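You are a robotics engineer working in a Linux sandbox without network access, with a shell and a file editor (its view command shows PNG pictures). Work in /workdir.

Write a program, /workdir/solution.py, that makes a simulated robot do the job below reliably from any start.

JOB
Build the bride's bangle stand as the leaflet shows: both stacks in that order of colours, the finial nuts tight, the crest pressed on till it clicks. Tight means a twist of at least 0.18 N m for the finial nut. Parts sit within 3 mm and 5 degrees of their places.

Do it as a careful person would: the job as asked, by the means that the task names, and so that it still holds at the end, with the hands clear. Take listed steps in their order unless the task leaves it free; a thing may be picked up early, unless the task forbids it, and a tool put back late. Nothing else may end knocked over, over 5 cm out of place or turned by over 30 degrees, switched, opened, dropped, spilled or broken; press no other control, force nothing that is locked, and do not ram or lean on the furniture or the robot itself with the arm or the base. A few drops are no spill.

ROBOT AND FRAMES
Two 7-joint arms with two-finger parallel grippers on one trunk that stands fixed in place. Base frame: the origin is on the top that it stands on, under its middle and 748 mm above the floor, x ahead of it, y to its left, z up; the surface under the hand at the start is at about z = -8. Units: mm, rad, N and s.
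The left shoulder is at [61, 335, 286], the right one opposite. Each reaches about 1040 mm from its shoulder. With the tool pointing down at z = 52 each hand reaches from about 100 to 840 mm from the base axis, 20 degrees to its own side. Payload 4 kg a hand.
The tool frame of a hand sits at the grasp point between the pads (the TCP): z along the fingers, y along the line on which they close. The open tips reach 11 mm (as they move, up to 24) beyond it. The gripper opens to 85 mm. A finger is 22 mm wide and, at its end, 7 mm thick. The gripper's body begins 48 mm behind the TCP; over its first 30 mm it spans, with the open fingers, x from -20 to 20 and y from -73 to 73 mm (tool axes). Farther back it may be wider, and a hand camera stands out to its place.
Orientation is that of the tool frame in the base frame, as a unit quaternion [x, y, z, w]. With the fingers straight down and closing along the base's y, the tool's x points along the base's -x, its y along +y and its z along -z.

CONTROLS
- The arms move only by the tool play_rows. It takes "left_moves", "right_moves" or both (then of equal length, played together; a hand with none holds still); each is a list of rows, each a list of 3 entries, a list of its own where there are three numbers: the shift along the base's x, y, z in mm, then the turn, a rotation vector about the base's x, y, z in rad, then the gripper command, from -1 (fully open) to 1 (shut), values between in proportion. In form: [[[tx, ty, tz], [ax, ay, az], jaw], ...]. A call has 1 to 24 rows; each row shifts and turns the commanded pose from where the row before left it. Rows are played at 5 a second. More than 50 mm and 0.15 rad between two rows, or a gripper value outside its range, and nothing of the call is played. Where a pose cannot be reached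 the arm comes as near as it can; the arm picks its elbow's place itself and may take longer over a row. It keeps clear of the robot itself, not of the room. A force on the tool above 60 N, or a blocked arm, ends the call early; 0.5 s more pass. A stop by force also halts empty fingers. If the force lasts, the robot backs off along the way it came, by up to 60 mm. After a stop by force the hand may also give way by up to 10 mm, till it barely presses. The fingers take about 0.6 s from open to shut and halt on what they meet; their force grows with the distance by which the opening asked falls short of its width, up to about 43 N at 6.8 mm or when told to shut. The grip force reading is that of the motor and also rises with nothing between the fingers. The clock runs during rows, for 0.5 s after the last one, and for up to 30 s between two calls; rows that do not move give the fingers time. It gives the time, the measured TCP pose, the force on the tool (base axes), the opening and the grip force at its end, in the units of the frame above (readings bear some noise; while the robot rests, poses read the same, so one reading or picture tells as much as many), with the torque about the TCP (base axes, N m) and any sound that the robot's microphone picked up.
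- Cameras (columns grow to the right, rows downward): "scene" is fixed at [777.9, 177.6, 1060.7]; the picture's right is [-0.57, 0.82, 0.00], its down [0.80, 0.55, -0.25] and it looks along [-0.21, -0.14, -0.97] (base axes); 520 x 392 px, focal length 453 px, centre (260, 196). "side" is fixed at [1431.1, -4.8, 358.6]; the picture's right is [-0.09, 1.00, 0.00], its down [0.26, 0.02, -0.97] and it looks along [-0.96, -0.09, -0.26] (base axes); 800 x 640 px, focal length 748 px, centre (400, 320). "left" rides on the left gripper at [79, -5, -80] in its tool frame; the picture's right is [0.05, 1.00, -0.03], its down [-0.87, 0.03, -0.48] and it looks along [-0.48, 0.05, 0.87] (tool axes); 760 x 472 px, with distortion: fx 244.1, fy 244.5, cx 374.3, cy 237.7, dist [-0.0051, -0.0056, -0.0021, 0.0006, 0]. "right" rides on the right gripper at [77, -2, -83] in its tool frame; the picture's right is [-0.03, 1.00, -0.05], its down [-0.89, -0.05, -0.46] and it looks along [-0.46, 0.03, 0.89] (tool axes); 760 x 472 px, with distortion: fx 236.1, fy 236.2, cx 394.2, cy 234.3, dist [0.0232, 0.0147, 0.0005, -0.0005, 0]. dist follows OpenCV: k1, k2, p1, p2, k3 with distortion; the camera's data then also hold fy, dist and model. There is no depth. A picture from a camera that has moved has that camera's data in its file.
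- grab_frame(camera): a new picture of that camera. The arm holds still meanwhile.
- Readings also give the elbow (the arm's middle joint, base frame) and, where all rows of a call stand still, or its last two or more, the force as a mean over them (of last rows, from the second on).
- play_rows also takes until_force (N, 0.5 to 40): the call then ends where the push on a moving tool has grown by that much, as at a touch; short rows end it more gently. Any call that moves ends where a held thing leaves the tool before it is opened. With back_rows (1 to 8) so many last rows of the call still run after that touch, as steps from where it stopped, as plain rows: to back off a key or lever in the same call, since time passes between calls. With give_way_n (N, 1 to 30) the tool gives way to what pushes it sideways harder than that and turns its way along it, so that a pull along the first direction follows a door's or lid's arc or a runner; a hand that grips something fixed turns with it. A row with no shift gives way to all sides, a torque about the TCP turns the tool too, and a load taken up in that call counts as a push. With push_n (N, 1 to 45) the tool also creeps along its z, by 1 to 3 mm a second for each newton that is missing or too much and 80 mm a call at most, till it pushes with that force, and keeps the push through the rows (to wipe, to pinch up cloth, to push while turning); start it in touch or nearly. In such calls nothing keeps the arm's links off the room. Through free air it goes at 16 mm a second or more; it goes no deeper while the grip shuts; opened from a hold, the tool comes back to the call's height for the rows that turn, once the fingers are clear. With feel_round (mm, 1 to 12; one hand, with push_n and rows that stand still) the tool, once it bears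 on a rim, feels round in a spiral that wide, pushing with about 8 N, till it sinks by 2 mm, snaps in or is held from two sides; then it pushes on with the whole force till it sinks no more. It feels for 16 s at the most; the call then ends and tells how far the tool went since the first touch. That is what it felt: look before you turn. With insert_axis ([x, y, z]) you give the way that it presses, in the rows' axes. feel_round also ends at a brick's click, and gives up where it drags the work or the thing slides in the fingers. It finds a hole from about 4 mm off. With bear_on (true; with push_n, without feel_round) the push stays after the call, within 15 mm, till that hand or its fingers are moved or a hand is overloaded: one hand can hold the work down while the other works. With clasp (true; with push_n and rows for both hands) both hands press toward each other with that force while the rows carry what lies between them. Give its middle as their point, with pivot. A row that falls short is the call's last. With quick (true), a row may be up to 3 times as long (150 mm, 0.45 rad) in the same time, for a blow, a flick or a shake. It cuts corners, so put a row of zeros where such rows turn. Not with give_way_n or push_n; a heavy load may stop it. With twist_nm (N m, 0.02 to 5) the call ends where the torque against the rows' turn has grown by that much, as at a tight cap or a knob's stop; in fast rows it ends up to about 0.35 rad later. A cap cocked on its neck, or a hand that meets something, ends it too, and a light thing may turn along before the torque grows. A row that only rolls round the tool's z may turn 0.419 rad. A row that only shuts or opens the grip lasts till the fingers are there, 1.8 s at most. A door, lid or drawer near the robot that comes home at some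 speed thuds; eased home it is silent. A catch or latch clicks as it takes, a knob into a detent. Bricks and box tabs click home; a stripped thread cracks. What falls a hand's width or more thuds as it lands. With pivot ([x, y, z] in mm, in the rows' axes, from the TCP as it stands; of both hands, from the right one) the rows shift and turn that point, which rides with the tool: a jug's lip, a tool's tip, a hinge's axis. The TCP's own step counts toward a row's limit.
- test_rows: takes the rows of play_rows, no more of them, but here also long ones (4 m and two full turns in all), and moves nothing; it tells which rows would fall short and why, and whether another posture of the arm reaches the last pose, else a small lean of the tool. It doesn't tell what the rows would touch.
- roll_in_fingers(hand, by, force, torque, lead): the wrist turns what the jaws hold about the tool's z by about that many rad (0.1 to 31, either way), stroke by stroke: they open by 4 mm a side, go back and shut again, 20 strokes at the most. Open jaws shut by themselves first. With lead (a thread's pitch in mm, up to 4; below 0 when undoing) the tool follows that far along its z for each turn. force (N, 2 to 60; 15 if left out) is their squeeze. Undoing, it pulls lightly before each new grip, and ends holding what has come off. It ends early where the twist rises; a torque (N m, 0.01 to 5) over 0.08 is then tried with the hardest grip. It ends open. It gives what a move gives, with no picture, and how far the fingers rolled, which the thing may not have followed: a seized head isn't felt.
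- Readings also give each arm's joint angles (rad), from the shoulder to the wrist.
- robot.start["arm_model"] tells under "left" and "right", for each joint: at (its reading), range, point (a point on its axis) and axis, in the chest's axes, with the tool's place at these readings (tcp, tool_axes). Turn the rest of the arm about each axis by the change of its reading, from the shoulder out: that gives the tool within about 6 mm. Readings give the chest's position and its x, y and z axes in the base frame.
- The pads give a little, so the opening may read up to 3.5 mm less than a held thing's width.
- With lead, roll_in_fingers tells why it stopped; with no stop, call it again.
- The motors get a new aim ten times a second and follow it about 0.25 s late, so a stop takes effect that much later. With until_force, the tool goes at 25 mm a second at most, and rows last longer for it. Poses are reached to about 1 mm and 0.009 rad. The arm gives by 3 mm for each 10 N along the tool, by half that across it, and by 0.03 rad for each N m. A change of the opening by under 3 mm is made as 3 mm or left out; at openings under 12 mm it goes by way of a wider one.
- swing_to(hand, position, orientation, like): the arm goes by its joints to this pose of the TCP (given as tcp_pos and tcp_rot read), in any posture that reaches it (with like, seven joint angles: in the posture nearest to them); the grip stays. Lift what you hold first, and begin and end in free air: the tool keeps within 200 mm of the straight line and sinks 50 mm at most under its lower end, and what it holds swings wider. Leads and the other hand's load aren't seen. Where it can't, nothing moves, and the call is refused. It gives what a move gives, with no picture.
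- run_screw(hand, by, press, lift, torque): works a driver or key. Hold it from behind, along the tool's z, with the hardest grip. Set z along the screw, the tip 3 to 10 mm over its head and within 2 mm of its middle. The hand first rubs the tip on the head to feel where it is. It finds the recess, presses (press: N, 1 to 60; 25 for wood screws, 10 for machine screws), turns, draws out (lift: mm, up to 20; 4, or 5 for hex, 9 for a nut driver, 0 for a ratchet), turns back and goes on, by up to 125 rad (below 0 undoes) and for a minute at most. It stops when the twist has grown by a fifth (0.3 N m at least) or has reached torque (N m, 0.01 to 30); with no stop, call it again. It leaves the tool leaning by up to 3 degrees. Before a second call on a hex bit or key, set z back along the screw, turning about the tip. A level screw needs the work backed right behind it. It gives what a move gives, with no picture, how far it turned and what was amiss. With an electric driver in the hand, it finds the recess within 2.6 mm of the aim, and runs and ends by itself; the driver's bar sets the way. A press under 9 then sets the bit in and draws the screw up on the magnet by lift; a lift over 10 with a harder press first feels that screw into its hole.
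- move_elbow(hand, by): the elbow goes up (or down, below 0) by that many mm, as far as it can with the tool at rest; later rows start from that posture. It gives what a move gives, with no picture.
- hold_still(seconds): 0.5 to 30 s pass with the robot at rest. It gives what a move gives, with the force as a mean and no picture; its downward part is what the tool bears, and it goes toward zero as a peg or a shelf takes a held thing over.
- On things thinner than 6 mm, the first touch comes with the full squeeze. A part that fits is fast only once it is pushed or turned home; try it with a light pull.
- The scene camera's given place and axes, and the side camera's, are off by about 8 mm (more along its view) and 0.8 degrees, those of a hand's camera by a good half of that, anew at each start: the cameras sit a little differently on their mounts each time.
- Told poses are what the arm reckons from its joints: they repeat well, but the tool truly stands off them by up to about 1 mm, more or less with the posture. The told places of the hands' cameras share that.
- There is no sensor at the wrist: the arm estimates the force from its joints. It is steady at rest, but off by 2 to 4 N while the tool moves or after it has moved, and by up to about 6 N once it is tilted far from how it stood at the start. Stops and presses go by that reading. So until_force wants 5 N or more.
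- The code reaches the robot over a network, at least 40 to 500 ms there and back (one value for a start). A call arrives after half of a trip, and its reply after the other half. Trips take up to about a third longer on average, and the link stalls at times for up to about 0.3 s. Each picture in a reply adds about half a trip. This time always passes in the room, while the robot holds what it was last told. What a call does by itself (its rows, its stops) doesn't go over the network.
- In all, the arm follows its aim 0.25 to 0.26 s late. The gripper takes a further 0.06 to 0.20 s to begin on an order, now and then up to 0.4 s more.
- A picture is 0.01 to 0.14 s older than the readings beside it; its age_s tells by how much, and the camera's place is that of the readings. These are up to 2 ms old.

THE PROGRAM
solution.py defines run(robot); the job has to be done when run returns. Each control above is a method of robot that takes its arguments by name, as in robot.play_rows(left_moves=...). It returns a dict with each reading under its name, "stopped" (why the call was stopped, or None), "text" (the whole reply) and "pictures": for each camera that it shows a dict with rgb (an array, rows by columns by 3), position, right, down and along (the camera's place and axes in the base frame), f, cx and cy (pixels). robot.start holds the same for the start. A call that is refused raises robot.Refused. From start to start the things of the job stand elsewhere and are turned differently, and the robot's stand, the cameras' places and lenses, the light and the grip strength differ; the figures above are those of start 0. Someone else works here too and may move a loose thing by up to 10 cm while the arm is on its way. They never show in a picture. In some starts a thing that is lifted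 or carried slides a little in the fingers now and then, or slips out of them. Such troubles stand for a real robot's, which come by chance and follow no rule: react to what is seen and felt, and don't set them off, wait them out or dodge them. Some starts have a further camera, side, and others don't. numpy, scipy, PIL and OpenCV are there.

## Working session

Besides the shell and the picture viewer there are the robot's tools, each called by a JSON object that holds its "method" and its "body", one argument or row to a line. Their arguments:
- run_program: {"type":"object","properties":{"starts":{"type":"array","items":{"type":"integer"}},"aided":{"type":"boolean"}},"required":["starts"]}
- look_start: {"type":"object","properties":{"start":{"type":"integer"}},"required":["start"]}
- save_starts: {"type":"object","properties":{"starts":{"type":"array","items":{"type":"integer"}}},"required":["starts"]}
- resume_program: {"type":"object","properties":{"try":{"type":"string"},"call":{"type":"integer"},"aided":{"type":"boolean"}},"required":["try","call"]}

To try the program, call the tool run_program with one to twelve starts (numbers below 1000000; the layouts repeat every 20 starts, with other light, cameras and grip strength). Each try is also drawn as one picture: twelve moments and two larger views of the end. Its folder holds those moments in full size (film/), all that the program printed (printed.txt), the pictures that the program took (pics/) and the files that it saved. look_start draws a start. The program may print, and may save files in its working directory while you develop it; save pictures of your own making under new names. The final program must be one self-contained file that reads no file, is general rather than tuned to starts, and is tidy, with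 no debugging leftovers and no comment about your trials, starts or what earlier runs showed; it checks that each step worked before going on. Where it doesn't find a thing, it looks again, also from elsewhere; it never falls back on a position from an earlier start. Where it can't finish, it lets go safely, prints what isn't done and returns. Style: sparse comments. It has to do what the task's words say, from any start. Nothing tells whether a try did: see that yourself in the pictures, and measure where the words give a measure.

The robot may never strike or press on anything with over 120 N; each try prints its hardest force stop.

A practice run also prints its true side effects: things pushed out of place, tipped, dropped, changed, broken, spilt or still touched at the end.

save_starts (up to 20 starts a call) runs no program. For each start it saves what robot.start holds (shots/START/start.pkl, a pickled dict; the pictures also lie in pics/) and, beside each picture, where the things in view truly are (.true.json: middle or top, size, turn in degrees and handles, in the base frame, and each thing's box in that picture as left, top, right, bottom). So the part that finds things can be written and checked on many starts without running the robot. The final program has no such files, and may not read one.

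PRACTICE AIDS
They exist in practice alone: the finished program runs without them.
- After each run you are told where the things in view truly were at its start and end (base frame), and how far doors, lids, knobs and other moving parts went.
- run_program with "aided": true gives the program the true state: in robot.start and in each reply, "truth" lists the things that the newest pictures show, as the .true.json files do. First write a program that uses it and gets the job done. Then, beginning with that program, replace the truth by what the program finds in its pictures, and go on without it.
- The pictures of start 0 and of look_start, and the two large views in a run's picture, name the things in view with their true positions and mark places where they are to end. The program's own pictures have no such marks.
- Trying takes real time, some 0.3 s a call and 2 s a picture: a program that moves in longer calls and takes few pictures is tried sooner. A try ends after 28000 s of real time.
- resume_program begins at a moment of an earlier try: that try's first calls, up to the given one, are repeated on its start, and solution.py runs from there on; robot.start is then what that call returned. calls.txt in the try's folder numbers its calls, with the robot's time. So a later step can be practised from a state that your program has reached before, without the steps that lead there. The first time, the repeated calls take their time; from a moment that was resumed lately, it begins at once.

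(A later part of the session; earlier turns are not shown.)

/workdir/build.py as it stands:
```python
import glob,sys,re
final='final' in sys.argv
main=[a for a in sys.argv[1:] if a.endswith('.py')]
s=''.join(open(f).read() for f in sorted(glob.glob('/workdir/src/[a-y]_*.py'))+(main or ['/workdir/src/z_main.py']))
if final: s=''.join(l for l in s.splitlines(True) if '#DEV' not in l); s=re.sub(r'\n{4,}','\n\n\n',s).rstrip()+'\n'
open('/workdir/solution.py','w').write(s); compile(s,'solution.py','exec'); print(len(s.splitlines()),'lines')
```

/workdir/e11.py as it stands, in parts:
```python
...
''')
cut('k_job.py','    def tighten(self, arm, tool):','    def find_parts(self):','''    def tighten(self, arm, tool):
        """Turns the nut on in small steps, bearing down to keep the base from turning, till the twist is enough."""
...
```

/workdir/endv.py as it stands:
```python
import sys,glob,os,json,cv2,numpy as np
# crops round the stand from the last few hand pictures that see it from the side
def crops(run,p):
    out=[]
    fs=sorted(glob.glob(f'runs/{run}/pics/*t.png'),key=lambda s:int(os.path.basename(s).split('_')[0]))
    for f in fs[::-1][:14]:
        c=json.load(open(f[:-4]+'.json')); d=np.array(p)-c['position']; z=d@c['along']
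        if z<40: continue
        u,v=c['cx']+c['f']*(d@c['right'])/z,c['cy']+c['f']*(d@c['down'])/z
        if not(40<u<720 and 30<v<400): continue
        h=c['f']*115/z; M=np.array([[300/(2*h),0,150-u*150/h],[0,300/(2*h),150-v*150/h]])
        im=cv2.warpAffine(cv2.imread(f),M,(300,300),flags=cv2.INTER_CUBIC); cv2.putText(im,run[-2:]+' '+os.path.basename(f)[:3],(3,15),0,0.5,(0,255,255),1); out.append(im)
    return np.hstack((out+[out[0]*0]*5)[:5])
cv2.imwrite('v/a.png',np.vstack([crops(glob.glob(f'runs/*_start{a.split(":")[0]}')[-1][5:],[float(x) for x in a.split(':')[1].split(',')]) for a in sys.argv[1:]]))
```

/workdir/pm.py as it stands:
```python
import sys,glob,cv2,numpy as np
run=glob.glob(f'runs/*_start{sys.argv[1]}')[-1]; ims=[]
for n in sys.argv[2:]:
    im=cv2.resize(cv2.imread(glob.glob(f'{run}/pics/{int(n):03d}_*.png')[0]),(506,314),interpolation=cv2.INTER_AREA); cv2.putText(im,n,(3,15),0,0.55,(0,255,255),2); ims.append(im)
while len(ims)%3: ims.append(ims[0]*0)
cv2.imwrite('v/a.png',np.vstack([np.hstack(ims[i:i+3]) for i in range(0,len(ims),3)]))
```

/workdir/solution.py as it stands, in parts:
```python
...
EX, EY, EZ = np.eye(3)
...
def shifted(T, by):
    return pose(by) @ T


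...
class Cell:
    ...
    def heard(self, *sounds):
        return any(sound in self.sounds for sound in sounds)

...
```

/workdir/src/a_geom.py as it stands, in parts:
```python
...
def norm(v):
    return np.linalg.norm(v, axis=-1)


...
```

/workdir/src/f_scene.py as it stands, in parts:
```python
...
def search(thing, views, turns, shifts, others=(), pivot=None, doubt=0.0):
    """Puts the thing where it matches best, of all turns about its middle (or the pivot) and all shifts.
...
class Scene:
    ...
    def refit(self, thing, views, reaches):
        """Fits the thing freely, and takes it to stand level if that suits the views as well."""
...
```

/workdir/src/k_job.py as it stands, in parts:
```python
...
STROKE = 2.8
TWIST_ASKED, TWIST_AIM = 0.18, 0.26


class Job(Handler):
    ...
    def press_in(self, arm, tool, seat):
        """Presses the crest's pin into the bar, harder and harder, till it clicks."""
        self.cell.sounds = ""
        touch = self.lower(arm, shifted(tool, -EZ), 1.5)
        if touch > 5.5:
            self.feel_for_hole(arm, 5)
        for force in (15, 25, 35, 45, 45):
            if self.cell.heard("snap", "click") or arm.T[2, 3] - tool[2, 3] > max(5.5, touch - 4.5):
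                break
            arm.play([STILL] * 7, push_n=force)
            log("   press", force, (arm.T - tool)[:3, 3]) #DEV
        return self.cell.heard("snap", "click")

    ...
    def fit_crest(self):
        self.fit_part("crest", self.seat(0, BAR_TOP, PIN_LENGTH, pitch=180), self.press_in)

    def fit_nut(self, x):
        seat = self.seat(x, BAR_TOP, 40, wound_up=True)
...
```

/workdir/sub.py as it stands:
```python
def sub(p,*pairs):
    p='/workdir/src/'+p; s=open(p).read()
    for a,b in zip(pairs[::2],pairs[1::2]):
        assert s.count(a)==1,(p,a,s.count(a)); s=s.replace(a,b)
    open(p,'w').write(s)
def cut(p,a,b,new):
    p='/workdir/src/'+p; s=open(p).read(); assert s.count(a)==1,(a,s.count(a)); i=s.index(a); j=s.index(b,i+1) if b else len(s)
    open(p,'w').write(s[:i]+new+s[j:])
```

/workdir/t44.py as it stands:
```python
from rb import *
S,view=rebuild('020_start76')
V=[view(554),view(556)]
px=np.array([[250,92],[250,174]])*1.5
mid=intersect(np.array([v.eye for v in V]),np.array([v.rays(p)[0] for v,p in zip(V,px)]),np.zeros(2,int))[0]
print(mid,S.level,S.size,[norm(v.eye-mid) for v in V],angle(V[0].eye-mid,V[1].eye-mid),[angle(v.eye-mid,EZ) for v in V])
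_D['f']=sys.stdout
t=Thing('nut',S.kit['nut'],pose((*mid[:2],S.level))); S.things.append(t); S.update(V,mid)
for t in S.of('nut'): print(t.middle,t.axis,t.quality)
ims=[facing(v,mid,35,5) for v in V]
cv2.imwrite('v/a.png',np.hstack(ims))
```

```bash
cd /workdir && sed -i '1a from dev import _D' t44.py && python3 t44.py | cut -c1-190
```

```text
[ 561.31 -157.36   11.23] -3.4391686294449992 1.0067248472772008 [np.float64(173.0032446636235), np.float64(171.3353896521134)] 30.471449455290568 [np.float64(1.5413820709730732), np.float64
[0 0s 9r]   seen nut [ 562.32 -157.79    9.78] [-0.  0.  1.] q 0.65 foot -4.05 [0.33 0.48 4.62] 0.94 2
[0 0s 9r]   seen nut [ 562.3 -157.8    9.9] [-0.  0.  1.] q 0.65 foot -3.92 [0.33 0.48 4.62] 0.95 2
[0 0s 9r]   seen nut [ 559.66 -158.55    9.2 ] [-0.95 -0.2   0.22] q 0.45 foot -0.92 [0.29 0.4  4.7 ] 0.7 2
[0 0s 10r]   seen nut [ 560.   -156.23    5.5 ] [-0.68  0.31 -0.66] q 0.38 foot -1.64 [0.32 0.44 4.64] 0.87 2
[0 0s 10r]   seen nut [ 562.29 -157.8     9.93] [ 0. -0.  1.] q 0.65 foot -3.9 [0.33 0.48 4.64] 0.95 2
[ 562.3 -157.8    9.9] [-0.  0.  1.] 0.652882384228533
```

```bash
cd /workdir && python3 - <<'E'
import re,glob,numpy as np
from collections import defaultdict
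D=defaultdict(list)
for f in glob.glob('runs/01[5-9]*/log.txt'):
    for l in open(f,errors='ignore'):
        m=re.search(r'seen (\w+) \[(.*?)\] \[(.*?)\] q (\S+) foot (\S+) \[.*\] \S+ (\d+)',l)
        if m and float(m[4])>0.55 and float(m[5])<3:
            a=np.array(m[3].split(),float); k=m[1] if m[1] not in('gold','red','white','green') else 'ring'
            D[k,'up' if abs(a[2])>0.9 else 'lying',int(m[6])==2].append(float(m[5]))
for k in sorted(D): print(k,len(D[k]),np.percentile(D[k],[0,2,10,50,90]).round(1))
E
```

```text
('bar', 'lying', False) 5 [-7.6 -7.5 -7.1 -5.8 -2. ]
('bar', 'lying', True) 3 [-3.2 -3.  -2.2  1.5  2.7]
('bar', 'up', False) 18 [-1.3 -0.9  0.2  1.   1.4]
('bar', 'up', True) 6 [-0.2 -0.1 -0.   0.6  1.1]
('crest', 'lying', False) 156 [-1.2 -0.4  0.3  1.3  2.4]
('crest', 'lying', True) 131 [-4.2 -1.3  0.3  1.6  2.5]
('nut', 'lying', False) 87 [-4.  -2.  -0.4  0.8  1.9]
('nut', 'lying', True) 109 [-2.4 -1.5 -0.3  0.3  1.7]
('nut', 'up', False) 38 [-7.  -3.9 -2.3 -1.1  0.2]
('nut', 'up', True) 131 [-2.2 -2.2 -1.7 -0.2  1. ]
('ring', 'lying', False) 3 [-0.3 -0.3 -0.2  0.4  1. ]
('ring', 'lying', True) 8 [-0.  -0.   0.   1.   1.2]
('ring', 'up', False) 100 [-1.2 -0.5  0.   0.8  1.8]
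('ring', 'up', True) 92 [-0.8 -0.7 -0.   0.7  1.7]
('roll', 'lying', False) 99 [-6.6 -6.2 -4.3  0.6  1.4]
('roll', 'lying', True) 46 [-1.4 -0.9 -0.4  0.7  1.5]
('roll', 'up', False) 35 [-5.4 -5.1 -1.8  1.   2.7]
('roll', 'up', True) 13 [-1.7 -1.6 -1.1  0.2  0.7]
```

```bash
cd /workdir && for s in 73 74 79; do ls runs/020_start$s/pics/*.png | xargs -n1 basename | sort -n | awk -F_ '{printf "%s ",$1}' | tr ' ' '\n' | tail -34 | tr '\n' ' '; echo; done
```

```text
748 751 761 770 772 781 791 793 803 805 812 816 818 893 896 898 901 904 906 915 925 927 938 941 943 947 949 958 960 972 975 985 987 999 
766 774 778 780 851 854 856 859 861 863 870 877 879 888 891 909 912 915 918 920 923 925 928 930 937 946 948 958 960 970 973 983 986 997 
692 703 705 715 717 726 730 732 809 813 815 817 819 821 826 828 830 833 835 843 850 853 857 860 862 865 867 877 879 886 889 897 899 910 
```

```bash
cd /workdir && python3 pm.py 73 927 938 943 && cp v/a.png v/a1.png && python3 pm.py 74 879 891 912 && cp v/a.png v/a2.png && python3 pm.py 79 821 830 853 && python3 -c "
import cv2,numpy as np
cv2.imwrite('v/a.png',np.vstack([cv2.imread(f'v/{n}.png') for n in ('a1','a2','a')]))"
```

```text
(no output)
```

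View /workdir/v/a.png

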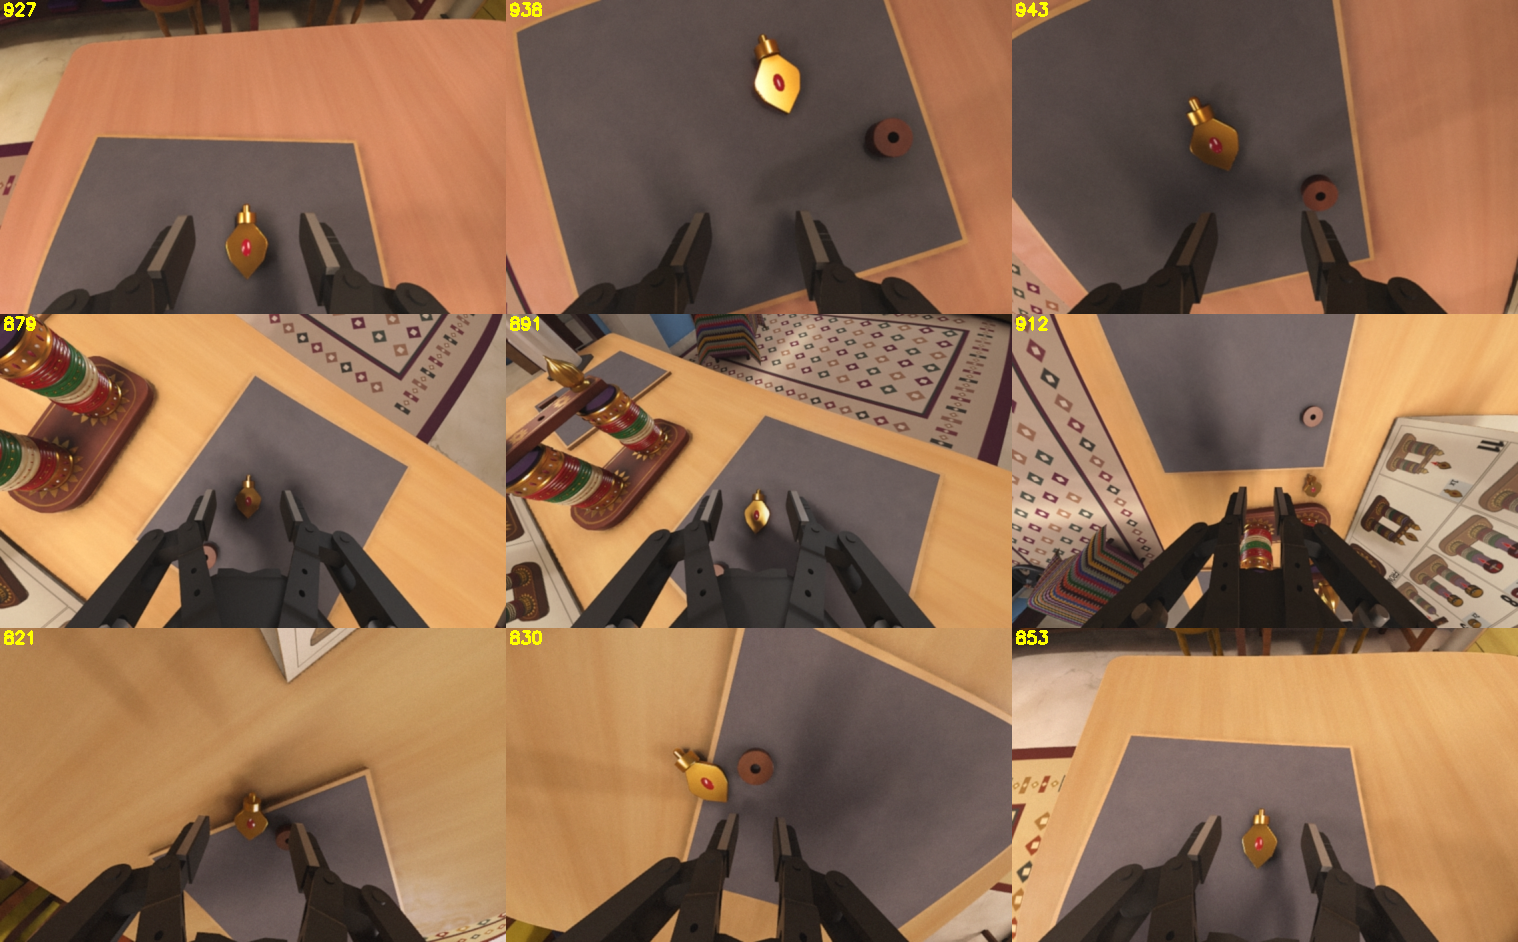

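```bash
cd /workdir && python3 - <<'E'
import re,glob,numpy as np
from collections import defaultdict
n=0
for f in sorted(glob.glob('runs/01[2-9]*/log.txt')):
    D=defaultdict(list)
    for l in open(f,errors='ignore'):
        m=re.search(r'^\[(\d+) .*seen nut \[(.*?)\] \[(.*?)\] q (\S+) foot (\S+) \[.*\] \S+ (\d+)',l)
        if m: D[m[1]].append((float(m[4]),float(m[5]),np.array(m[2].split(),float),float(m[3].split()[2]),int(m[6])))
    for c,L in D.items():
        n+=1
        for q,foot,p,az,nv in L:
            if q>0.5 and -9<foot<=-4.5:
                o=[(x[0],x[1],x[3]) for x in L if x[1]>-4.5 and np.linalg.norm(x[2]-p)<20]
                print(f[5:16],c,'sunk',(q,foot,az,nv),'best other',max(o,default=None))
print(n)
E
sed -n 587,589p src/f_scene.py
```

```text
015_start56 81 sunk (0.53, -5.09, 0.94, 4) best other (0.59, -4.05, 0.27)
016_start28 80 sunk (0.51, -6.26, -0.78, 4) best other (0.71, 0.28, 1.0)
018_start21 1006 sunk (0.59, -6.99, 1.0, 4) best other (0.58, 1.08, 0.05)
709
        self.refit(thing, views, (3, 2.5, 2, 1.5))
        return thing if self.plausible(thing, views) else None
```

```bash
cd /workdir && python3 - <<'E'
from sub import *
sub('f_scene.py','''        self.refit(thing, views, (3, 2.5, 2, 1.5))
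        return thing if''','''        self.refit(thing, views, (3, 2.5, 2, 1.5))
        if kind == "nut" and thing.quality > 0.6:
            # Seen from above, its outline tells its height poorly.
            thing.T = shifted(thing.T, np.clip(-2 - self.foot(thing), 0, 2) * EZ)
        return thing if''')
sub('k_job.py','''pitch=180), self.press_in)
''','''pitch=180), self.press_in)
        print("The crest has clicked home." if self.cell.heard(*CLICK) else "The crest holds fast, but no click was heard.")
''','''            if self.cell.heard("snap", "click") or''','''            if self.cell.heard(*CLICK) or''',
'''        return self.cell.heard("snap", "click")''','''        return self.cell.heard(*CLICK)''',
'''TWIST_ASKED, TWIST_AIM = 0.18, 0.26
''','''TWIST_ASKED, TWIST_AIM = 0.18, 0.26
CLICK = ("snap", "click")
''')
E
python3 t44.py | tail -2 | cut -c1-160; python3 build.py && python3 dry.py start62 | tail -2; python3 build.py final && cp solution.py bak/final_b.py && diff bak/final_a.py solution.py
```

```text
[0 0s 9r]   seen nut [ 562.29 -157.8    11.83] [ 0. -0.  1.] q 0.65 foot -2.0 [0.32 0.48 4.64] 0.97 2
[ 562.3  -157.8    11.83] [-0.  0.  1.] 0.652882384228533
2899 lines
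The crest holds fast, but no click was heard.
019_start62 [8, 8] {'swing': 2, 'noway': 0} 700 33 []
2819 lines
1401a1402,1404
>         if kind == "nut" and thing.quality > 0.6:
>             # Seen from above, its outline tells its height poorly.
>             thing.T = shifted(thing.T, np.clip(-2 - self.foot(thing), 0, 2) * EZ)
2550a2554
> CLICK = ("snap", "click")
2648c2652
<             if self.cell.heard("snap", "click") or arm.T[2, 3] - tool[2, 3] > max(5.5, touch - 4.5):
---
>             if self.cell.heard(*CLICK) or arm.T[2, 3] - tool[2, 3] > max(5.5, touch - 4.5):
2651c2655
<         return self.cell.heard("snap", "click")
---
>         return self.cell.heard(*CLICK)
2666a2671
>         print("The crest has clicked home." if self.cell.heard(*CLICK) else "The crest holds fast, but no click was heard.")
```

{"method": "run_program", "body": {
  "starts": [80,81,82,83,84,85,86,87,88,89]
}}

```text
start 80: the program ran to its end; ended at 1776 s after 915 calls; force stops 0; side effects: none; picture: runs/021_start80/film.png
truly, at the start (base frame, mm): bangle stand base middle [459.0, -46.0, 59.0], turned 20.0 degrees; velvet roll middle [709.0, -377.0, 47.0], turned -59.0 degrees; bridal kada middle [376.0, 204.0, 9.0], turned 74.0 degrees; bridal bangle middle [261.0, 343.0, 8.0], turned -10.0 degrees; bridal bangle middle [648.0, -68.0, 6.0], turned 150.0 degrees; bridal bangle middle [295.0, 115.0, 7.0], turned -7.0 degrees; bridal bangle middle [753.0, -297.0, 7.0], turned 137.0 degrees; bridal kada middle [736.0, -104.0, 8.0], turned -168.0 degrees; velvet roll middle [204.0, -20.0, 16.0], turned 128.0 degrees; bridal kada middle [713.0, -207.0, 8.0], turned 39.0 degrees; bridal bangle middle [624.0, -155.0, 7.0], turned -74.0 degrees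; bridal bangle middle [259.0, 199.0, 7.0], turned 61.0 degrees; bridal bangle middle [796.0, -165.0, 6.0], turned -178.0 degrees; bridal bangle middle [317.0, 258.0, 8.0], turned 165.0 degrees; bridal kada middle [177.0, 247.0, 9.0], turned 47.0 degrees; cross bar middle [139.0, 132.0, 14.0], turned 132.0 degrees
truly, at the end (base frame, mm): bangle stand base middle [454.0, -41.0, 59.0], turned 19.0 degrees; velvet roll middle [502.0, -25.0, 58.0], turned -27.0 degrees; bridal kada middle [406.0, -57.0, 91.0], turned 17.0 degrees; bridal bangle middle [503.0, -25.0, 75.0], turned 69.0 degrees; bridal bangle middle [406.0, -56.0, 49.0], turned -161.0 degrees; bridal bangle middle [502.0, -25.0, 62.0], turned -64.0 degrees; bridal bangle middle [502.0, -25.0, 35.0], turned -176.0 degrees; bridal kada middle [406.0, -57.0, 20.0], turned -62.0 degrees; velvet roll middle [405.0, -57.0, 58.0], turned 19.0 degrees; bridal kada middle [503.0, -24.0, 20.0], turned 26.0 degrees; bridal bangle middle [405.0, -56.0, 35.0], turned -78.0 degrees; bridal bangle middle [503.0, -24.0, 49.0], turned 19.0 degrees; bridal bangle middle [406.0, -56.0, 62.0], turned -54.0 degrees; bridal bangle middle [406.0, -56.0, 75.0], turned 168.0 degrees; bridal kada middle [502.0, -25.0, 91.0], turned -10.0 degrees; cross bar middle [453.0, -41.0, 110.0], turned 19.0 degrees
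A finial nut is tight at 0.39 N m.
A finial nut is tight at 0.31 N m.
The crest has clicked home.
The bangle stand is built.

start 81: the program ran to its end; ended at 1695 s after 885 calls; force stops 0; side effects: none; picture: runs/021_start81/film.png
truly, at the start (base frame, mm): bangle stand base middle [446.0, 15.0, 61.0], turned 41.0 degrees; velvet roll middle [470.0, -353.0, 49.0], turned -105.0 degrees; bridal kada middle [558.0, -258.0, 9.0], turned -151.0 degrees; bridal bangle middle [667.0, -299.0, 7.0], turned 1.0 degrees; bridal bangle middle [646.0, -123.0, 7.0], turned 170.0 degrees; bridal bangle middle [495.0, 394.0, 7.0], turned 27.0 degrees; bridal bangle middle [551.0, -344.0, 7.0], turned 155.0 degrees; bridal kada middle [632.0, -208.0, 9.0], turned 10.0 degrees; velvet roll middle [214.0, 316.0, 41.0], turned -121.0 degrees; bridal kada middle [618.0, 453.0, 7.0], turned -103.0 degrees; bridal bangle middle [583.0, 327.0, 8.0], turned 71.0 degrees; bridal bangle middle [532.0, -165.0, 7.0], turned -28.0 degrees; bridal bangle middle [456.0, 314.0, 7.0], turned -21.0 degrees; bridal bangle middle [576.0, 244.0, 8.0], turned 52.0 degrees; bridal kada middle [476.0, 224.0, 9.0], turned -137.0 degrees; cross bar middle [384.0, 344.0, 14.0], turned -80.0 degrees
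truly, at the end (base frame, mm): bangle stand base middle [446.0, 16.0, 61.0], turned 42.0 degrees; velvet roll middle [407.0, -19.0, 60.0], turned -59.0 degrees; bridal kada middle [485.0, 53.0, 20.0], turned -104.0 degrees; bridal bangle middle [486.0, 52.0, 36.0], turned 45.0 degrees; bridal bangle middle [486.0, 51.0, 50.0], turned -165.0 degrees; bridal bangle middle [487.0, 52.0, 64.0], turned -21.0 degrees; bridal bangle middle [405.0, -19.0, 36.0], turned -162.0 degrees; bridal kada middle [407.0, -19.0, 20.0], turned 12.0 degrees; velvet roll middle [485.0, 51.0, 60.0], turned -122.0 degrees; bridal kada middle [485.0, 52.0, 94.0], turned -160.0 degrees; bridal bangle middle [485.0, 52.0, 78.0], turned 38.0 degrees; bridal bangle middle [407.0, -20.0, 50.0], turned -4.0 degrees; bridal bangle middle [408.0, -19.0, 64.0], turned -71.0 degrees; bridal bangle middle [406.0, -18.0, 78.0], turned 19.0 degrees; bridal kada middle [407.0, -18.0, 94.0], turned -171.0 degrees; cross bar middle [447.0, 16.0, 114.0], turned -137.0 degrees
Trying again, because no clear way for the right arm.
Trying again, because the cross bar slipped out of the fingers.
Trying again, because swing_to was refused: it found no way there; nothing moved.
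A finial nut is tight at 0.38 N m.
A finial nut is tight at 0.34 N m.
Trying again, because the crest slipped out of the fingers.
The crest has clicked home.
The bangle stand is built.

start 82: the program ran to its end; ended at 1466 s after 832 calls; force stops 0; side effects: none; picture: runs/021_start82/film.png
truly, at the start (base frame, mm): bangle stand base middle [499.0, -107.0, 59.0], turned 165.0 degrees; velvet roll middle [409.0, -415.0, 47.0], turned -150.0 degrees; bridal kada middle [523.0, -388.0, 8.0], turned 120.0 degrees; bridal bangle middle [541.0, -315.0, 7.0], turned -142.0 degrees; bridal bangle middle [700.0, 213.0, 6.0], turned 18.0 degrees; bridal bangle middle [632.0, -328.0, 6.0], turned 11.0 degrees; bridal bangle middle [575.0, 176.0, 7.0], turned -128.0 degrees; bridal kada middle [593.0, -400.0, 8.0], turned -110.0 degrees; velvet roll middle [371.0, 234.0, 39.0], turned 92.0 degrees; bridal kada middle [497.0, 109.0, 8.0], turned 20.0 degrees; bridal bangle middle [567.0, -491.0, 7.0], turned -28.0 degrees; bridal bangle middle [589.0, 251.0, 6.0], turned -147.0 degrees; bridal bangle middle [651.0, 134.0, 6.0], turned 65.0 degrees; bridal bangle middle [648.0, 21.0, 4.0], turned 160.0 degrees; bridal kada middle [497.0, -454.0, 8.0], turned 58.0 degrees; cross bar middle [507.0, 271.0, 12.0], turned -103.0 degrees
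truly, at the end (base frame, mm): bangle stand base middle [498.0, -109.0, 59.0], turned 164.0 degrees; velvet roll middle [450.0, -96.0, 58.0], turned -91.0 degrees; bridal kada middle [547.0, -124.0, 20.0], turned 179.0 degrees; bridal bangle middle [547.0, -123.0, 35.0], turned -96.0 degrees; bridal bangle middle [451.0, -94.0, 49.0], turned -14.0 degrees; bridal bangle middle [449.0, -97.0, 62.0], turned 54.0 degrees; bridal bangle middle [449.0, -96.0, 75.0], turned -159.0 degrees; bridal kada middle [449.0, -94.0, 20.0], turned -19.0 degrees; velvet roll middle [547.0, -123.0, 58.0], turned -178.0 degrees; bridal kada middle [547.0, -125.0, 91.0], turned 4.0 degrees; bridal bangle middle [547.0, -123.0, 75.0], turned 30.0 degrees; bridal bangle middle [547.0, -122.0, 49.0], turned -179.0 degrees; bridal bangle middle [547.0, -123.0, 62.0], turned 49.0 degrees; bridal bangle middle [449.0, -96.0, 35.0], turned 84.0 degrees; bridal kada middle [450.0, -96.0, 91.0], turned 133.0 degrees; cross bar middle [498.0, -109.0, 110.0], turned 164.0 degrees
A finial nut is tight at 0.33 N m.
A finial nut is tight at 0.44 N m.
The crest has clicked home.
The bangle stand is built.

start 83: the program ran to its end; ended at 1458 s after 863 calls; force stops 0; side effects: none; picture: runs/021_start83/film.png
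truly, at the start (base frame, mm): bangle stand base middle [412.0, 128.0, 58.0], turned -56.0 degrees; velvet roll middle [438.0, -251.0, 46.0], turned 75.0 degrees; bridal kada middle [531.0, -110.0, 7.0], turned 22.0 degrees; bridal bangle middle [624.0, -219.0, 6.0], turned 49.0 degrees; bridal bangle middle [639.0, -121.0, 5.0], turned -34.0 degrees; bridal bangle middle [475.0, 532.0, 6.0], turned -143.0 degrees; bridal bangle middle [539.0, -263.0, 3.0], turned -152.0 degrees; bridal kada middle [612.0, 12.0, 7.0], turned -77.0 degrees; velvet roll middle [410.0, 290.0, 47.0], turned 37.0 degrees; bridal kada middle [562.0, 561.0, 8.0], turned -179.0 degrees; bridal bangle middle [504.0, 359.0, 6.0], turned -64.0 degrees; bridal bangle middle [508.0, -30.0, 5.0], turned -7.0 degrees; bridal bangle middle [589.0, 471.0, 6.0], turned -175.0 degrees; bridal bangle middle [631.0, 349.0, 6.0], turned -127.0 degrees; bridal kada middle [507.0, 443.0, 8.0], turned -111.0 degrees; cross bar middle [402.0, 466.0, 12.0], turned 114.0 degrees
truly, at the end (base frame, mm): bangle stand base middle [411.0, 128.0, 58.0], turned -56.0 degrees; velvet roll middle [382.0, 171.0, 58.0], turned 123.0 degrees; bridal kada middle [383.0, 170.0, 19.0], turned 73.0 degrees; bridal bangle middle [439.0, 85.0, 75.0], turned 67.0 degrees; bridal bangle middle [382.0, 170.0, 48.0], turned 1.0 degrees; bridal bangle middle [382.0, 171.0, 61.0], turned 161.0 degrees; bridal bangle middle [381.0, 170.0, 75.0], turned -89.0 degrees; bridal kada middle [440.0, 85.0, 19.0], turned -54.0 degrees; velvet roll middle [440.0, 85.0, 58.0], turned 11.0 degrees; bridal kada middle [382.0, 170.0, 91.0], turned 124.0 degrees; bridal bangle middle [440.0, 86.0, 34.0], turned -105.0 degrees; bridal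 bangle middle [441.0, 86.0, 48.0], turned 1.0 degrees; bridal bangle middle [439.0, 85.0, 61.0], turned 145.0 degrees; bridal bangle middle [383.0, 172.0, 34.0], turned -150.0 degrees; bridal kada middle [440.0, 85.0, 91.0], turned -152.0 degrees; cross bar middle [411.0, 128.0, 110.0], turned -56.0 degrees
A finial nut is tight at 0.30 N m.
A finial nut is tight at 0.31 N m.
The crest has clicked home.
The bangle stand is built.

start 84: the program ran to its end; ended at 1575 s after 931 calls; force stops 0; side effects: none; picture: runs/021_start84/film.png
truly, at the start (base frame, mm): bangle stand base middle [445.0, 27.0, 58.0], turned -4.0 degrees; velvet roll middle [357.0, -348.0, 46.0], turned 52.0 degrees; bridal kada middle [459.0, -339.0, 8.0], turned 141.0 degrees; bridal bangle middle [619.0, 221.0, 7.0], turned 108.0 degrees; bridal bangle middle [447.0, -232.0, 6.0], turned -84.0 degrees; bridal bangle middle [579.0, -373.0, 6.0], turned 98.0 degrees; bridal bangle middle [513.0, 328.0, 7.0], turned -89.0 degrees; bridal kada middle [522.0, -303.0, 8.0], turned 146.0 degrees; velvet roll middle [376.0, 93.0, 31.0], turned 168.0 degrees; bridal kada middle [685.0, 355.0, 5.0], turned -60.0 degrees; bridal bangle middle [466.0, 164.0, 7.0], turned -172.0 degrees; bridal bangle middle [527.0, -202.0, 6.0], turned -141.0 degrees; bridal bangle middle [456.0, 257.0, 7.0], turned -176.0 degrees; bridal bangle middle [601.0, 123.0, 7.0], turned -73.0 degrees; bridal kada middle [476.0, -414.0, 8.0], turned -65.0 degrees; cross bar middle [390.0, 315.0, 13.0], turned -91.0 degrees
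truly, at the end (base frame, mm): bangle stand base middle [445.0, 32.0, 58.0], turned -6.0 degrees; velvet roll middle [395.0, 37.0, 58.0], turned 30.0 degrees; bridal kada middle [394.0, 38.0, 19.0], turned 141.0 degrees; bridal bangle middle [495.0, 26.0, 75.0], turned 90.0 degrees; bridal bangle middle [395.0, 35.0, 48.0], turned -47.0 degrees; bridal bangle middle [394.0, 38.0, 61.0], turned 153.0 degrees; bridal bangle middle [395.0, 38.0, 75.0], turned -125.0 degrees; bridal kada middle [495.0, 26.0, 19.0], turned -144.0 degrees; velvet roll middle [495.0, 26.0, 58.0], turned 163.0 degrees; bridal kada middle [495.0, 26.0, 90.0], turned -97.0 degrees; bridal bangle middle [495.0, 24.0, 35.0], turned -176.0 degrees; bridal bangle middle [497.0, 25.0, 48.0], turned -120.0 degrees; bridal bangle middle [496.0, 26.0, 61.0], turned 162.0 degrees; bridal bangle middle [395.0, 38.0, 35.0], turned -94.0 degrees; bridal kada middle [395.0, 38.0, 90.0], turned -9.0 degrees; cross bar middle [445.0, 32.0, 109.0], turned 173.0 degrees
Trying again, because the gold bangle slipped out of the fingers.
A finial nut is tight at 0.25 N m.
Trying again, because the finial nut slipped out of the fingers.
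A finial nut is tight at 0.40 N m.
The crest has clicked home.
The bangle stand is built.

start 85: the program ran to its end; ended at 1701 s after 951 calls; force stops 0; side effects: none; picture: runs/021_start85/film.png
truly, at the start (base frame, mm): bangle stand base middle [494.0, 112.0, 64.0], turned 175.0 degrees; velvet roll middle [445.0, -244.0, 52.0], turned -127.0 degrees; bridal kada middle [550.0, -169.0, 12.0], turned -98.0 degrees; bridal bangle middle [666.0, -268.0, 11.0], turned -13.0 degrees; bridal bangle middle [564.0, -255.0, 10.0], turned 1.0 degrees; bridal bangle middle [531.0, -74.0, 10.0], turned -117.0 degrees; bridal bangle middle [653.0, 403.0, 12.0], turned 13.0 degrees; bridal kada middle [639.0, -122.0, 12.0], turned 82.0 degrees; velvet roll middle [330.0, 408.0, 44.0], turned -133.0 degrees; bridal kada middle [684.0, 509.0, 11.0], turned -46.0 degrees; bridal bangle middle [533.0, 311.0, 12.0], turned 114.0 degrees; bridal bangle middle [567.0, 463.0, 11.0], turned 179.0 degrees; bridal bangle middle [615.0, -44.0, 10.0], turned -54.0 degrees; bridal bangle middle [637.0, 233.0, 3.0], turned 162.0 degrees; bridal kada middle [558.0, 384.0, 13.0], turned 141.0 degrees; cross bar middle [447.0, 438.0, 17.0], turned 88.0 degrees
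truly, at the end (base frame, mm): bangle stand base middle [492.0, 111.0, 64.0], turned 175.0 degrees; velvet roll middle [440.0, 116.0, 63.0], turned -87.0 degrees; bridal kada middle [441.0, 117.0, 24.0], turned -47.0 degrees; bridal bangle middle [544.0, 106.0, 81.0], turned 27.0 degrees; bridal bangle middle [441.0, 114.0, 53.0], turned 41.0 degrees; bridal bangle middle [544.0, 107.0, 67.0], turned -107.0 degrees; bridal bangle middle [440.0, 115.0, 81.0], turned -23.0 degrees; bridal kada middle [544.0, 106.0, 24.0], turned 123.0 degrees; velvet roll middle [544.0, 106.0, 63.0], turned 87.0 degrees; bridal kada middle [441.0, 116.0, 97.0], turned -6.0 degrees; bridal bangle middle [440.0, 116.0, 40.0], turned 92.0 degrees; bridal bangle middle [542.0, 107.0, 53.0], turned 143.0 degrees; bridal bangle middle [441.0, 115.0, 67.0], turned -30.0 degrees; bridal bangle middle [543.0, 106.0, 40.0], turned 142.0 degrees; bridal kada middle [543.0, 106.0, 97.0], turned 105.0 degrees; cross bar middle [492.0, 111.0, 116.0], turned -5.0 degrees
A finial nut is tight at 0.37 N m.
A finial nut is tight at 0.32 N m.
Trying again, because the crest is not where it was.
The crest has clicked home.
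The bangle stand is built.

start 86: the program ran to its end; ended at 1359 s after 814 calls; force stops 0; side effects: none; picture: runs/021_start86/film.png
truly, at the start (base frame, mm): bangle stand base middle [493.0, -43.0, 58.0], turned 85.0 degrees; velvet roll middle [804.0, -364.0, 15.0], turned 48.0 degrees; bridal kada middle [668.0, -132.0, 8.0], turned -152.0 degrees; bridal bangle middle [810.0, -148.0, 7.0], turned 54.0 degrees; bridal bangle middle [679.0, -57.0, 6.0], turned 19.0 degrees; bridal bangle middle [595.0, -101.0, 6.0], turned 56.0 degrees; bridal bangle middle [758.0, -217.0, 7.0], turned 147.0 degrees; bridal kada middle [749.0, -106.0, 8.0], turned 157.0 degrees; velvet roll middle [214.0, -42.0, 15.0], turned -40.0 degrees; bridal kada middle [407.0, 209.0, 9.0], turned 142.0 degrees; bridal bangle middle [259.0, 158.0, 8.0], turned 64.0 degrees; bridal bangle middle [280.0, 262.0, 7.0], turned 133.0 degrees; bridal bangle middle [352.0, 83.0, 7.0], turned 102.0 degrees; bridal bangle middle [461.0, 160.0, 7.0], turned 55.0 degrees; bridal kada middle [219.0, 220.0, 9.0], turned -34.0 degrees; cross bar middle [209.0, 127.0, 14.0], turned -46.0 degrees
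truly, at the end (base frame, mm): bangle stand base middle [494.0, -42.0, 58.0], turned 85.0 degrees; velvet roll middle [498.0, 9.0, 58.0], turned 77.0 degrees; bridal kada middle [490.0, -92.0, 19.0], turned -94.0 degrees; bridal bangle middle [498.0, 7.0, 35.0], turned 125.0 degrees; bridal bangle middle [490.0, -93.0, 48.0], turned -31.0 degrees; bridal bangle middle [499.0, 9.0, 61.0], turned 65.0 degrees; bridal bangle middle [489.0, -92.0, 35.0], turned -126.0 degrees; bridal kada middle [497.0, 9.0, 19.0], turned -118.0 degrees; velvet roll middle [489.0, -93.0, 58.0], turned -4.0 degrees; bridal kada middle [489.0, -92.0, 90.0], turned 151.0 degrees; bridal bangle middle [499.0, 8.0, 75.0], turned -2.0 degrees; bridal bangle middle [499.0, 7.0, 48.0], turned -141.0 degrees; bridal bangle middle [490.0, -92.0, 61.0], turned 127.0 degrees; bridal bangle middle [488.0, -93.0, 75.0], turned 33.0 degrees; bridal kada middle [499.0, 8.0, 90.0], turned 82.0 degrees; cross bar middle [494.0, -41.0, 109.0], turned 85.0 degrees
Trying again, because there is no room to grasp the finial nut.
A finial nut is tight at 0.30 N m.
Trying again, because there is no room to grasp the finial nut.
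A finial nut is tight at 0.32 N m.
The crest has clicked home.
The bangle stand is built.

start 87: the program ran to its end; ended at 1664 s after 857 calls; force stops 0; side effects: none; picture: runs/021_start87/film.png
truly, at the start (base frame, mm): bangle stand base middle [485.0, -97.0, 66.0], turned 107.0 degrees; velvet roll middle [443.0, -493.0, 53.0], turned -165.0 degrees; bridal kada middle [519.0, -399.0, 14.0], turned -135.0 degrees; bridal bangle middle [643.0, 253.0, 13.0], turned -68.0 degrees; bridal bangle middle [547.0, -286.0, 12.0], turned -122.0 degrees; bridal bangle middle [624.0, -301.0, 12.0], turned 180.0 degrees; bridal bangle middle [600.0, -396.0, 12.0], turned -177.0 degrees; bridal kada middle [510.0, -476.0, 14.0], turned -75.0 degrees; velvet roll middle [328.0, 167.0, 46.0], turned -90.0 degrees; bridal kada middle [591.0, -514.0, 14.0], turned 74.0 degrees; bridal bangle middle [493.0, 72.0, 13.0], turned -34.0 degrees; bridal bangle middle [559.0, 260.0, 12.0], turned -38.0 degrees; bridal bangle middle [632.0, 146.0, 12.0], turned -46.0 degrees; bridal bangle middle [626.0, 20.0, 12.0], turned -127.0 degrees; bridal kada middle [562.0, 169.0, 14.0], turned 80.0 degrees; cross bar middle [450.0, 216.0, 19.0], turned -100.0 degrees
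truly, at the end (base frame, mm): bangle stand base middle [484.0, -98.0, 66.0], turned 107.0 degrees; velvet roll middle [470.0, -48.0, 65.0], turned -89.0 degrees; bridal kada middle [499.0, -149.0, 25.0], turned -88.0 degrees; bridal bangle middle [470.0, -48.0, 83.0], turned -95.0 degrees; bridal bangle middle [500.0, -148.0, 55.0], turned -112.0 degrees; bridal bangle middle [469.0, -46.0, 69.0], turned -150.0 degrees; bridal bangle middle [470.0, -47.0, 41.0], turned -133.0 degrees; bridal kada middle [470.0, -48.0, 25.0], turned 3.0 degrees; velvet roll middle [500.0, -148.0, 65.0], turned 168.0 degrees; bridal kada middle [469.0, -48.0, 99.0], turned 151.0 degrees; bridal bangle middle [500.0, -149.0, 41.0], turned -76.0 degrees; bridal bangle middle [471.0, -49.0, 55.0], turned -61.0 degrees; bridal bangle middle [499.0, -148.0, 69.0], turned -89.0 degrees; bridal bangle middle [499.0, -148.0, 83.0], turned -124.0 degrees; bridal kada middle [499.0, -147.0, 99.0], turned 40.0 degrees; cross bar middle [485.0, -98.0, 118.0], turned -73.0 degrees
Trying again, because the finial nut is not where it was.
A finial nut is tight at 0.30 N m.
Trying again, because the finial nut slipped out of the fingers.
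Trying again, because the finial nut slipped out of the fingers.
A finial nut is tight at 0.38 N m.
The crest has clicked home.
The bangle stand is built.

start 88: the program ran to its end; ended at 1941 s after 896 calls; force stops 0; side effects: none; picture: runs/021_start88/film.png
truly, at the start (base frame, mm): bangle stand base middle [458.0, 48.0, 57.0], turned 26.0 degrees; velvet roll middle [442.0, -258.0, 45.0], turned -3.0 degrees; bridal kada middle [595.0, -189.0, 7.0], turned -168.0 degrees; bridal bangle middle [628.0, -291.0, 6.0], turned 17.0 degrees; bridal bangle middle [664.0, -107.0, 5.0], turned -134.0 degrees; bridal bangle middle [543.0, -137.0, 5.0], turned 86.0 degrees; bridal bangle middle [680.0, -185.0, 6.0], turned -24.0 degrees; bridal kada middle [547.0, -287.0, 7.0], turned 149.0 degrees; velvet roll middle [394.0, 268.0, 45.0], turned 74.0 degrees; bridal kada middle [635.0, 477.0, 7.0], turned -79.0 degrees; bridal bangle middle [539.0, 281.0, 6.0], turned 49.0 degrees; bridal bangle middle [536.0, 439.0, 5.0], turned 74.0 degrees; bridal bangle middle [597.0, 355.0, 5.0], turned -169.0 degrees; bridal bangle middle [612.0, 270.0, 6.0], turned -67.0 degrees; bridal kada middle [485.0, 371.0, 7.0], turned -37.0 degrees; cross bar middle [387.0, 397.0, 11.0], turned 87.0 degrees
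truly, at the end (base frame, mm): bangle stand base middle [459.0, 49.0, 57.0], turned 26.0 degrees; velvet roll middle [505.0, 71.0, 57.0], turned 23.0 degrees; bridal kada middle [414.0, 29.0, 18.0], turned -143.0 degrees; bridal bangle middle [504.0, 71.0, 34.0], turned 54.0 degrees; bridal bangle middle [415.0, 26.0, 47.0], turned -106.0 degrees; bridal bangle middle [504.0, 70.0, 60.0], turned 112.0 degrees; bridal bangle middle [414.0, 27.0, 34.0], turned 15.0 degrees; bridal kada middle [506.0, 71.0, 18.0], turned 131.0 degrees; velvet roll middle [414.0, 27.0, 57.0], turned 39.0 degrees; bridal kada middle [505.0, 70.0, 89.0], turned -128.0 degrees; bridal bangle middle [414.0, 26.0, 74.0], turned 14.0 degrees; bridal bangle middle [507.0, 72.0, 47.0], turned 24.0 degrees; bridal bangle middle [415.0, 26.0, 60.0], turned 143.0 degrees; bridal bangle middle [505.0, 70.0, 74.0], turned -87.0 degrees; bridal kada middle [414.0, 26.0, 89.0], turned -87.0 degrees; cross bar middle [459.0, 48.0, 108.0], turned 26.0 degrees
Trying again, because there is no room to grasp the finial nut.
A finial nut is tight at 0.27 N m.
A finial nut is tight at 0.37 N m.
The crest has clicked home.
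The bangle stand is built.

start 89: the program ran to its end; ended at 1512 s after 896 calls; force stops 0; side effects: none; picture: runs/021_start89/film.png
truly, at the start (base frame, mm): bangle stand base middle [447.0, -22.0, 66.0], turned -160.0 degrees; velvet roll middle [177.0, -184.0, 53.0], turned -90.0 degrees; bridal kada middle [249.0, -196.0, 12.0], turned 63.0 degrees; bridal bangle middle [310.0, -133.0, 11.0], turned 171.0 degrees; bridal bangle middle [392.0, -216.0, 10.0], turned 153.0 degrees; bridal bangle middle [812.0, 114.0, 10.0], turned 145.0 degrees; bridal bangle middle [723.0, 26.0, 11.0], turned 90.0 degrees; bridal kada middle [308.0, -268.0, 12.0], turned -73.0 degrees; velvet roll middle [516.0, 232.0, 32.0], turned 14.0 degrees; bridal kada middle [857.0, 10.0, 12.0], turned -161.0 degrees; bridal bangle middle [679.0, 104.0, 11.0], turned -28.0 degrees; bridal bangle middle [210.0, -278.0, 10.0], turned 75.0 degrees; bridal bangle middle [205.0, -370.0, 10.0], turned -32.0 degrees; bridal bangle middle [643.0, -47.0, 11.0], turned -21.0 degrees; bridal kada middle [626.0, 30.0, 12.0], turned -83.0 degrees; cross bar middle [707.0, 201.0, 13.0], turned 159.0 degrees
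truly, at the end (base frame, mm): bangle stand base middle [448.0, -21.0, 66.0], turned -160.0 degrees; velvet roll middle [498.0, -2.0, 65.0], turned -54.0 degrees; bridal kada middle [398.0, -41.0, 100.0], turned 83.0 degrees; bridal bangle middle [396.0, -42.0, 40.0], turned 114.0 degrees; bridal bangle middle [398.0, -41.0, 55.0], turned 144.0 degrees; bridal bangle middle [398.0, -39.0, 69.0], turned 27.0 degrees; bridal bangle middle [498.0, -3.0, 83.0], turned 35.0 degrees; bridal kada middle [499.0, -2.0, 100.0], turned -53.0 degrees; velvet roll middle [397.0, -40.0, 65.0], turned 91.0 degrees; bridal kada middle [499.0, -3.0, 24.0], turned -80.0 degrees; bridal bangle middle [397.0, -40.0, 83.0], turned -98.0 degrees; bridal bangle middle [497.0, -3.0, 55.0], turned 120.0 degrees; bridal bangle middle [498.0, -3.0, 69.0], turned -42.0 degrees; bridal bangle middle [498.0, -3.0, 40.0], turned 2.0 degrees; bridal kada middle [399.0, -41.0, 24.0], turned -140.0 degrees; cross bar middle [447.0, -21.0, 120.0], turned -160.0 degrees
A finial nut is tight at 0.28 N m.
A finial nut is tight at 0.38 N m.
Trying again, because the crest slipped out of the fingers.
Trying again, because no clear way for the left arm.
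Trying again, because no clear way for the left arm.
Trying again, because the crest slipped out of the fingers.
The crest has clicked home.
The bangle stand is built.
```

```bash
cd /workdir && python3 endv.py 80:454,-41,100 81:446,16,100 82:498,-109,100 83:411,128,100 84:445,32,100 85:492,111,100 86:494,-42,100 87:484,-98,100 88:459,49,100 89:448,-21,100 && python3 -c "
import cv2,numpy as np
a=cv2.imread('v/a.png'); t=lambda r,c:a[300*r:300*r+300,300*c:300*c+300]
cv2.imwrite('v/a.png',np.vstack([np.hstack([t(r,c) for r in range(k,k+5)]) for k in (0,5) for c in (0,2)]))"; cmp solution.py runs/021_start80/solution.py && echo same
```

```text
same
```

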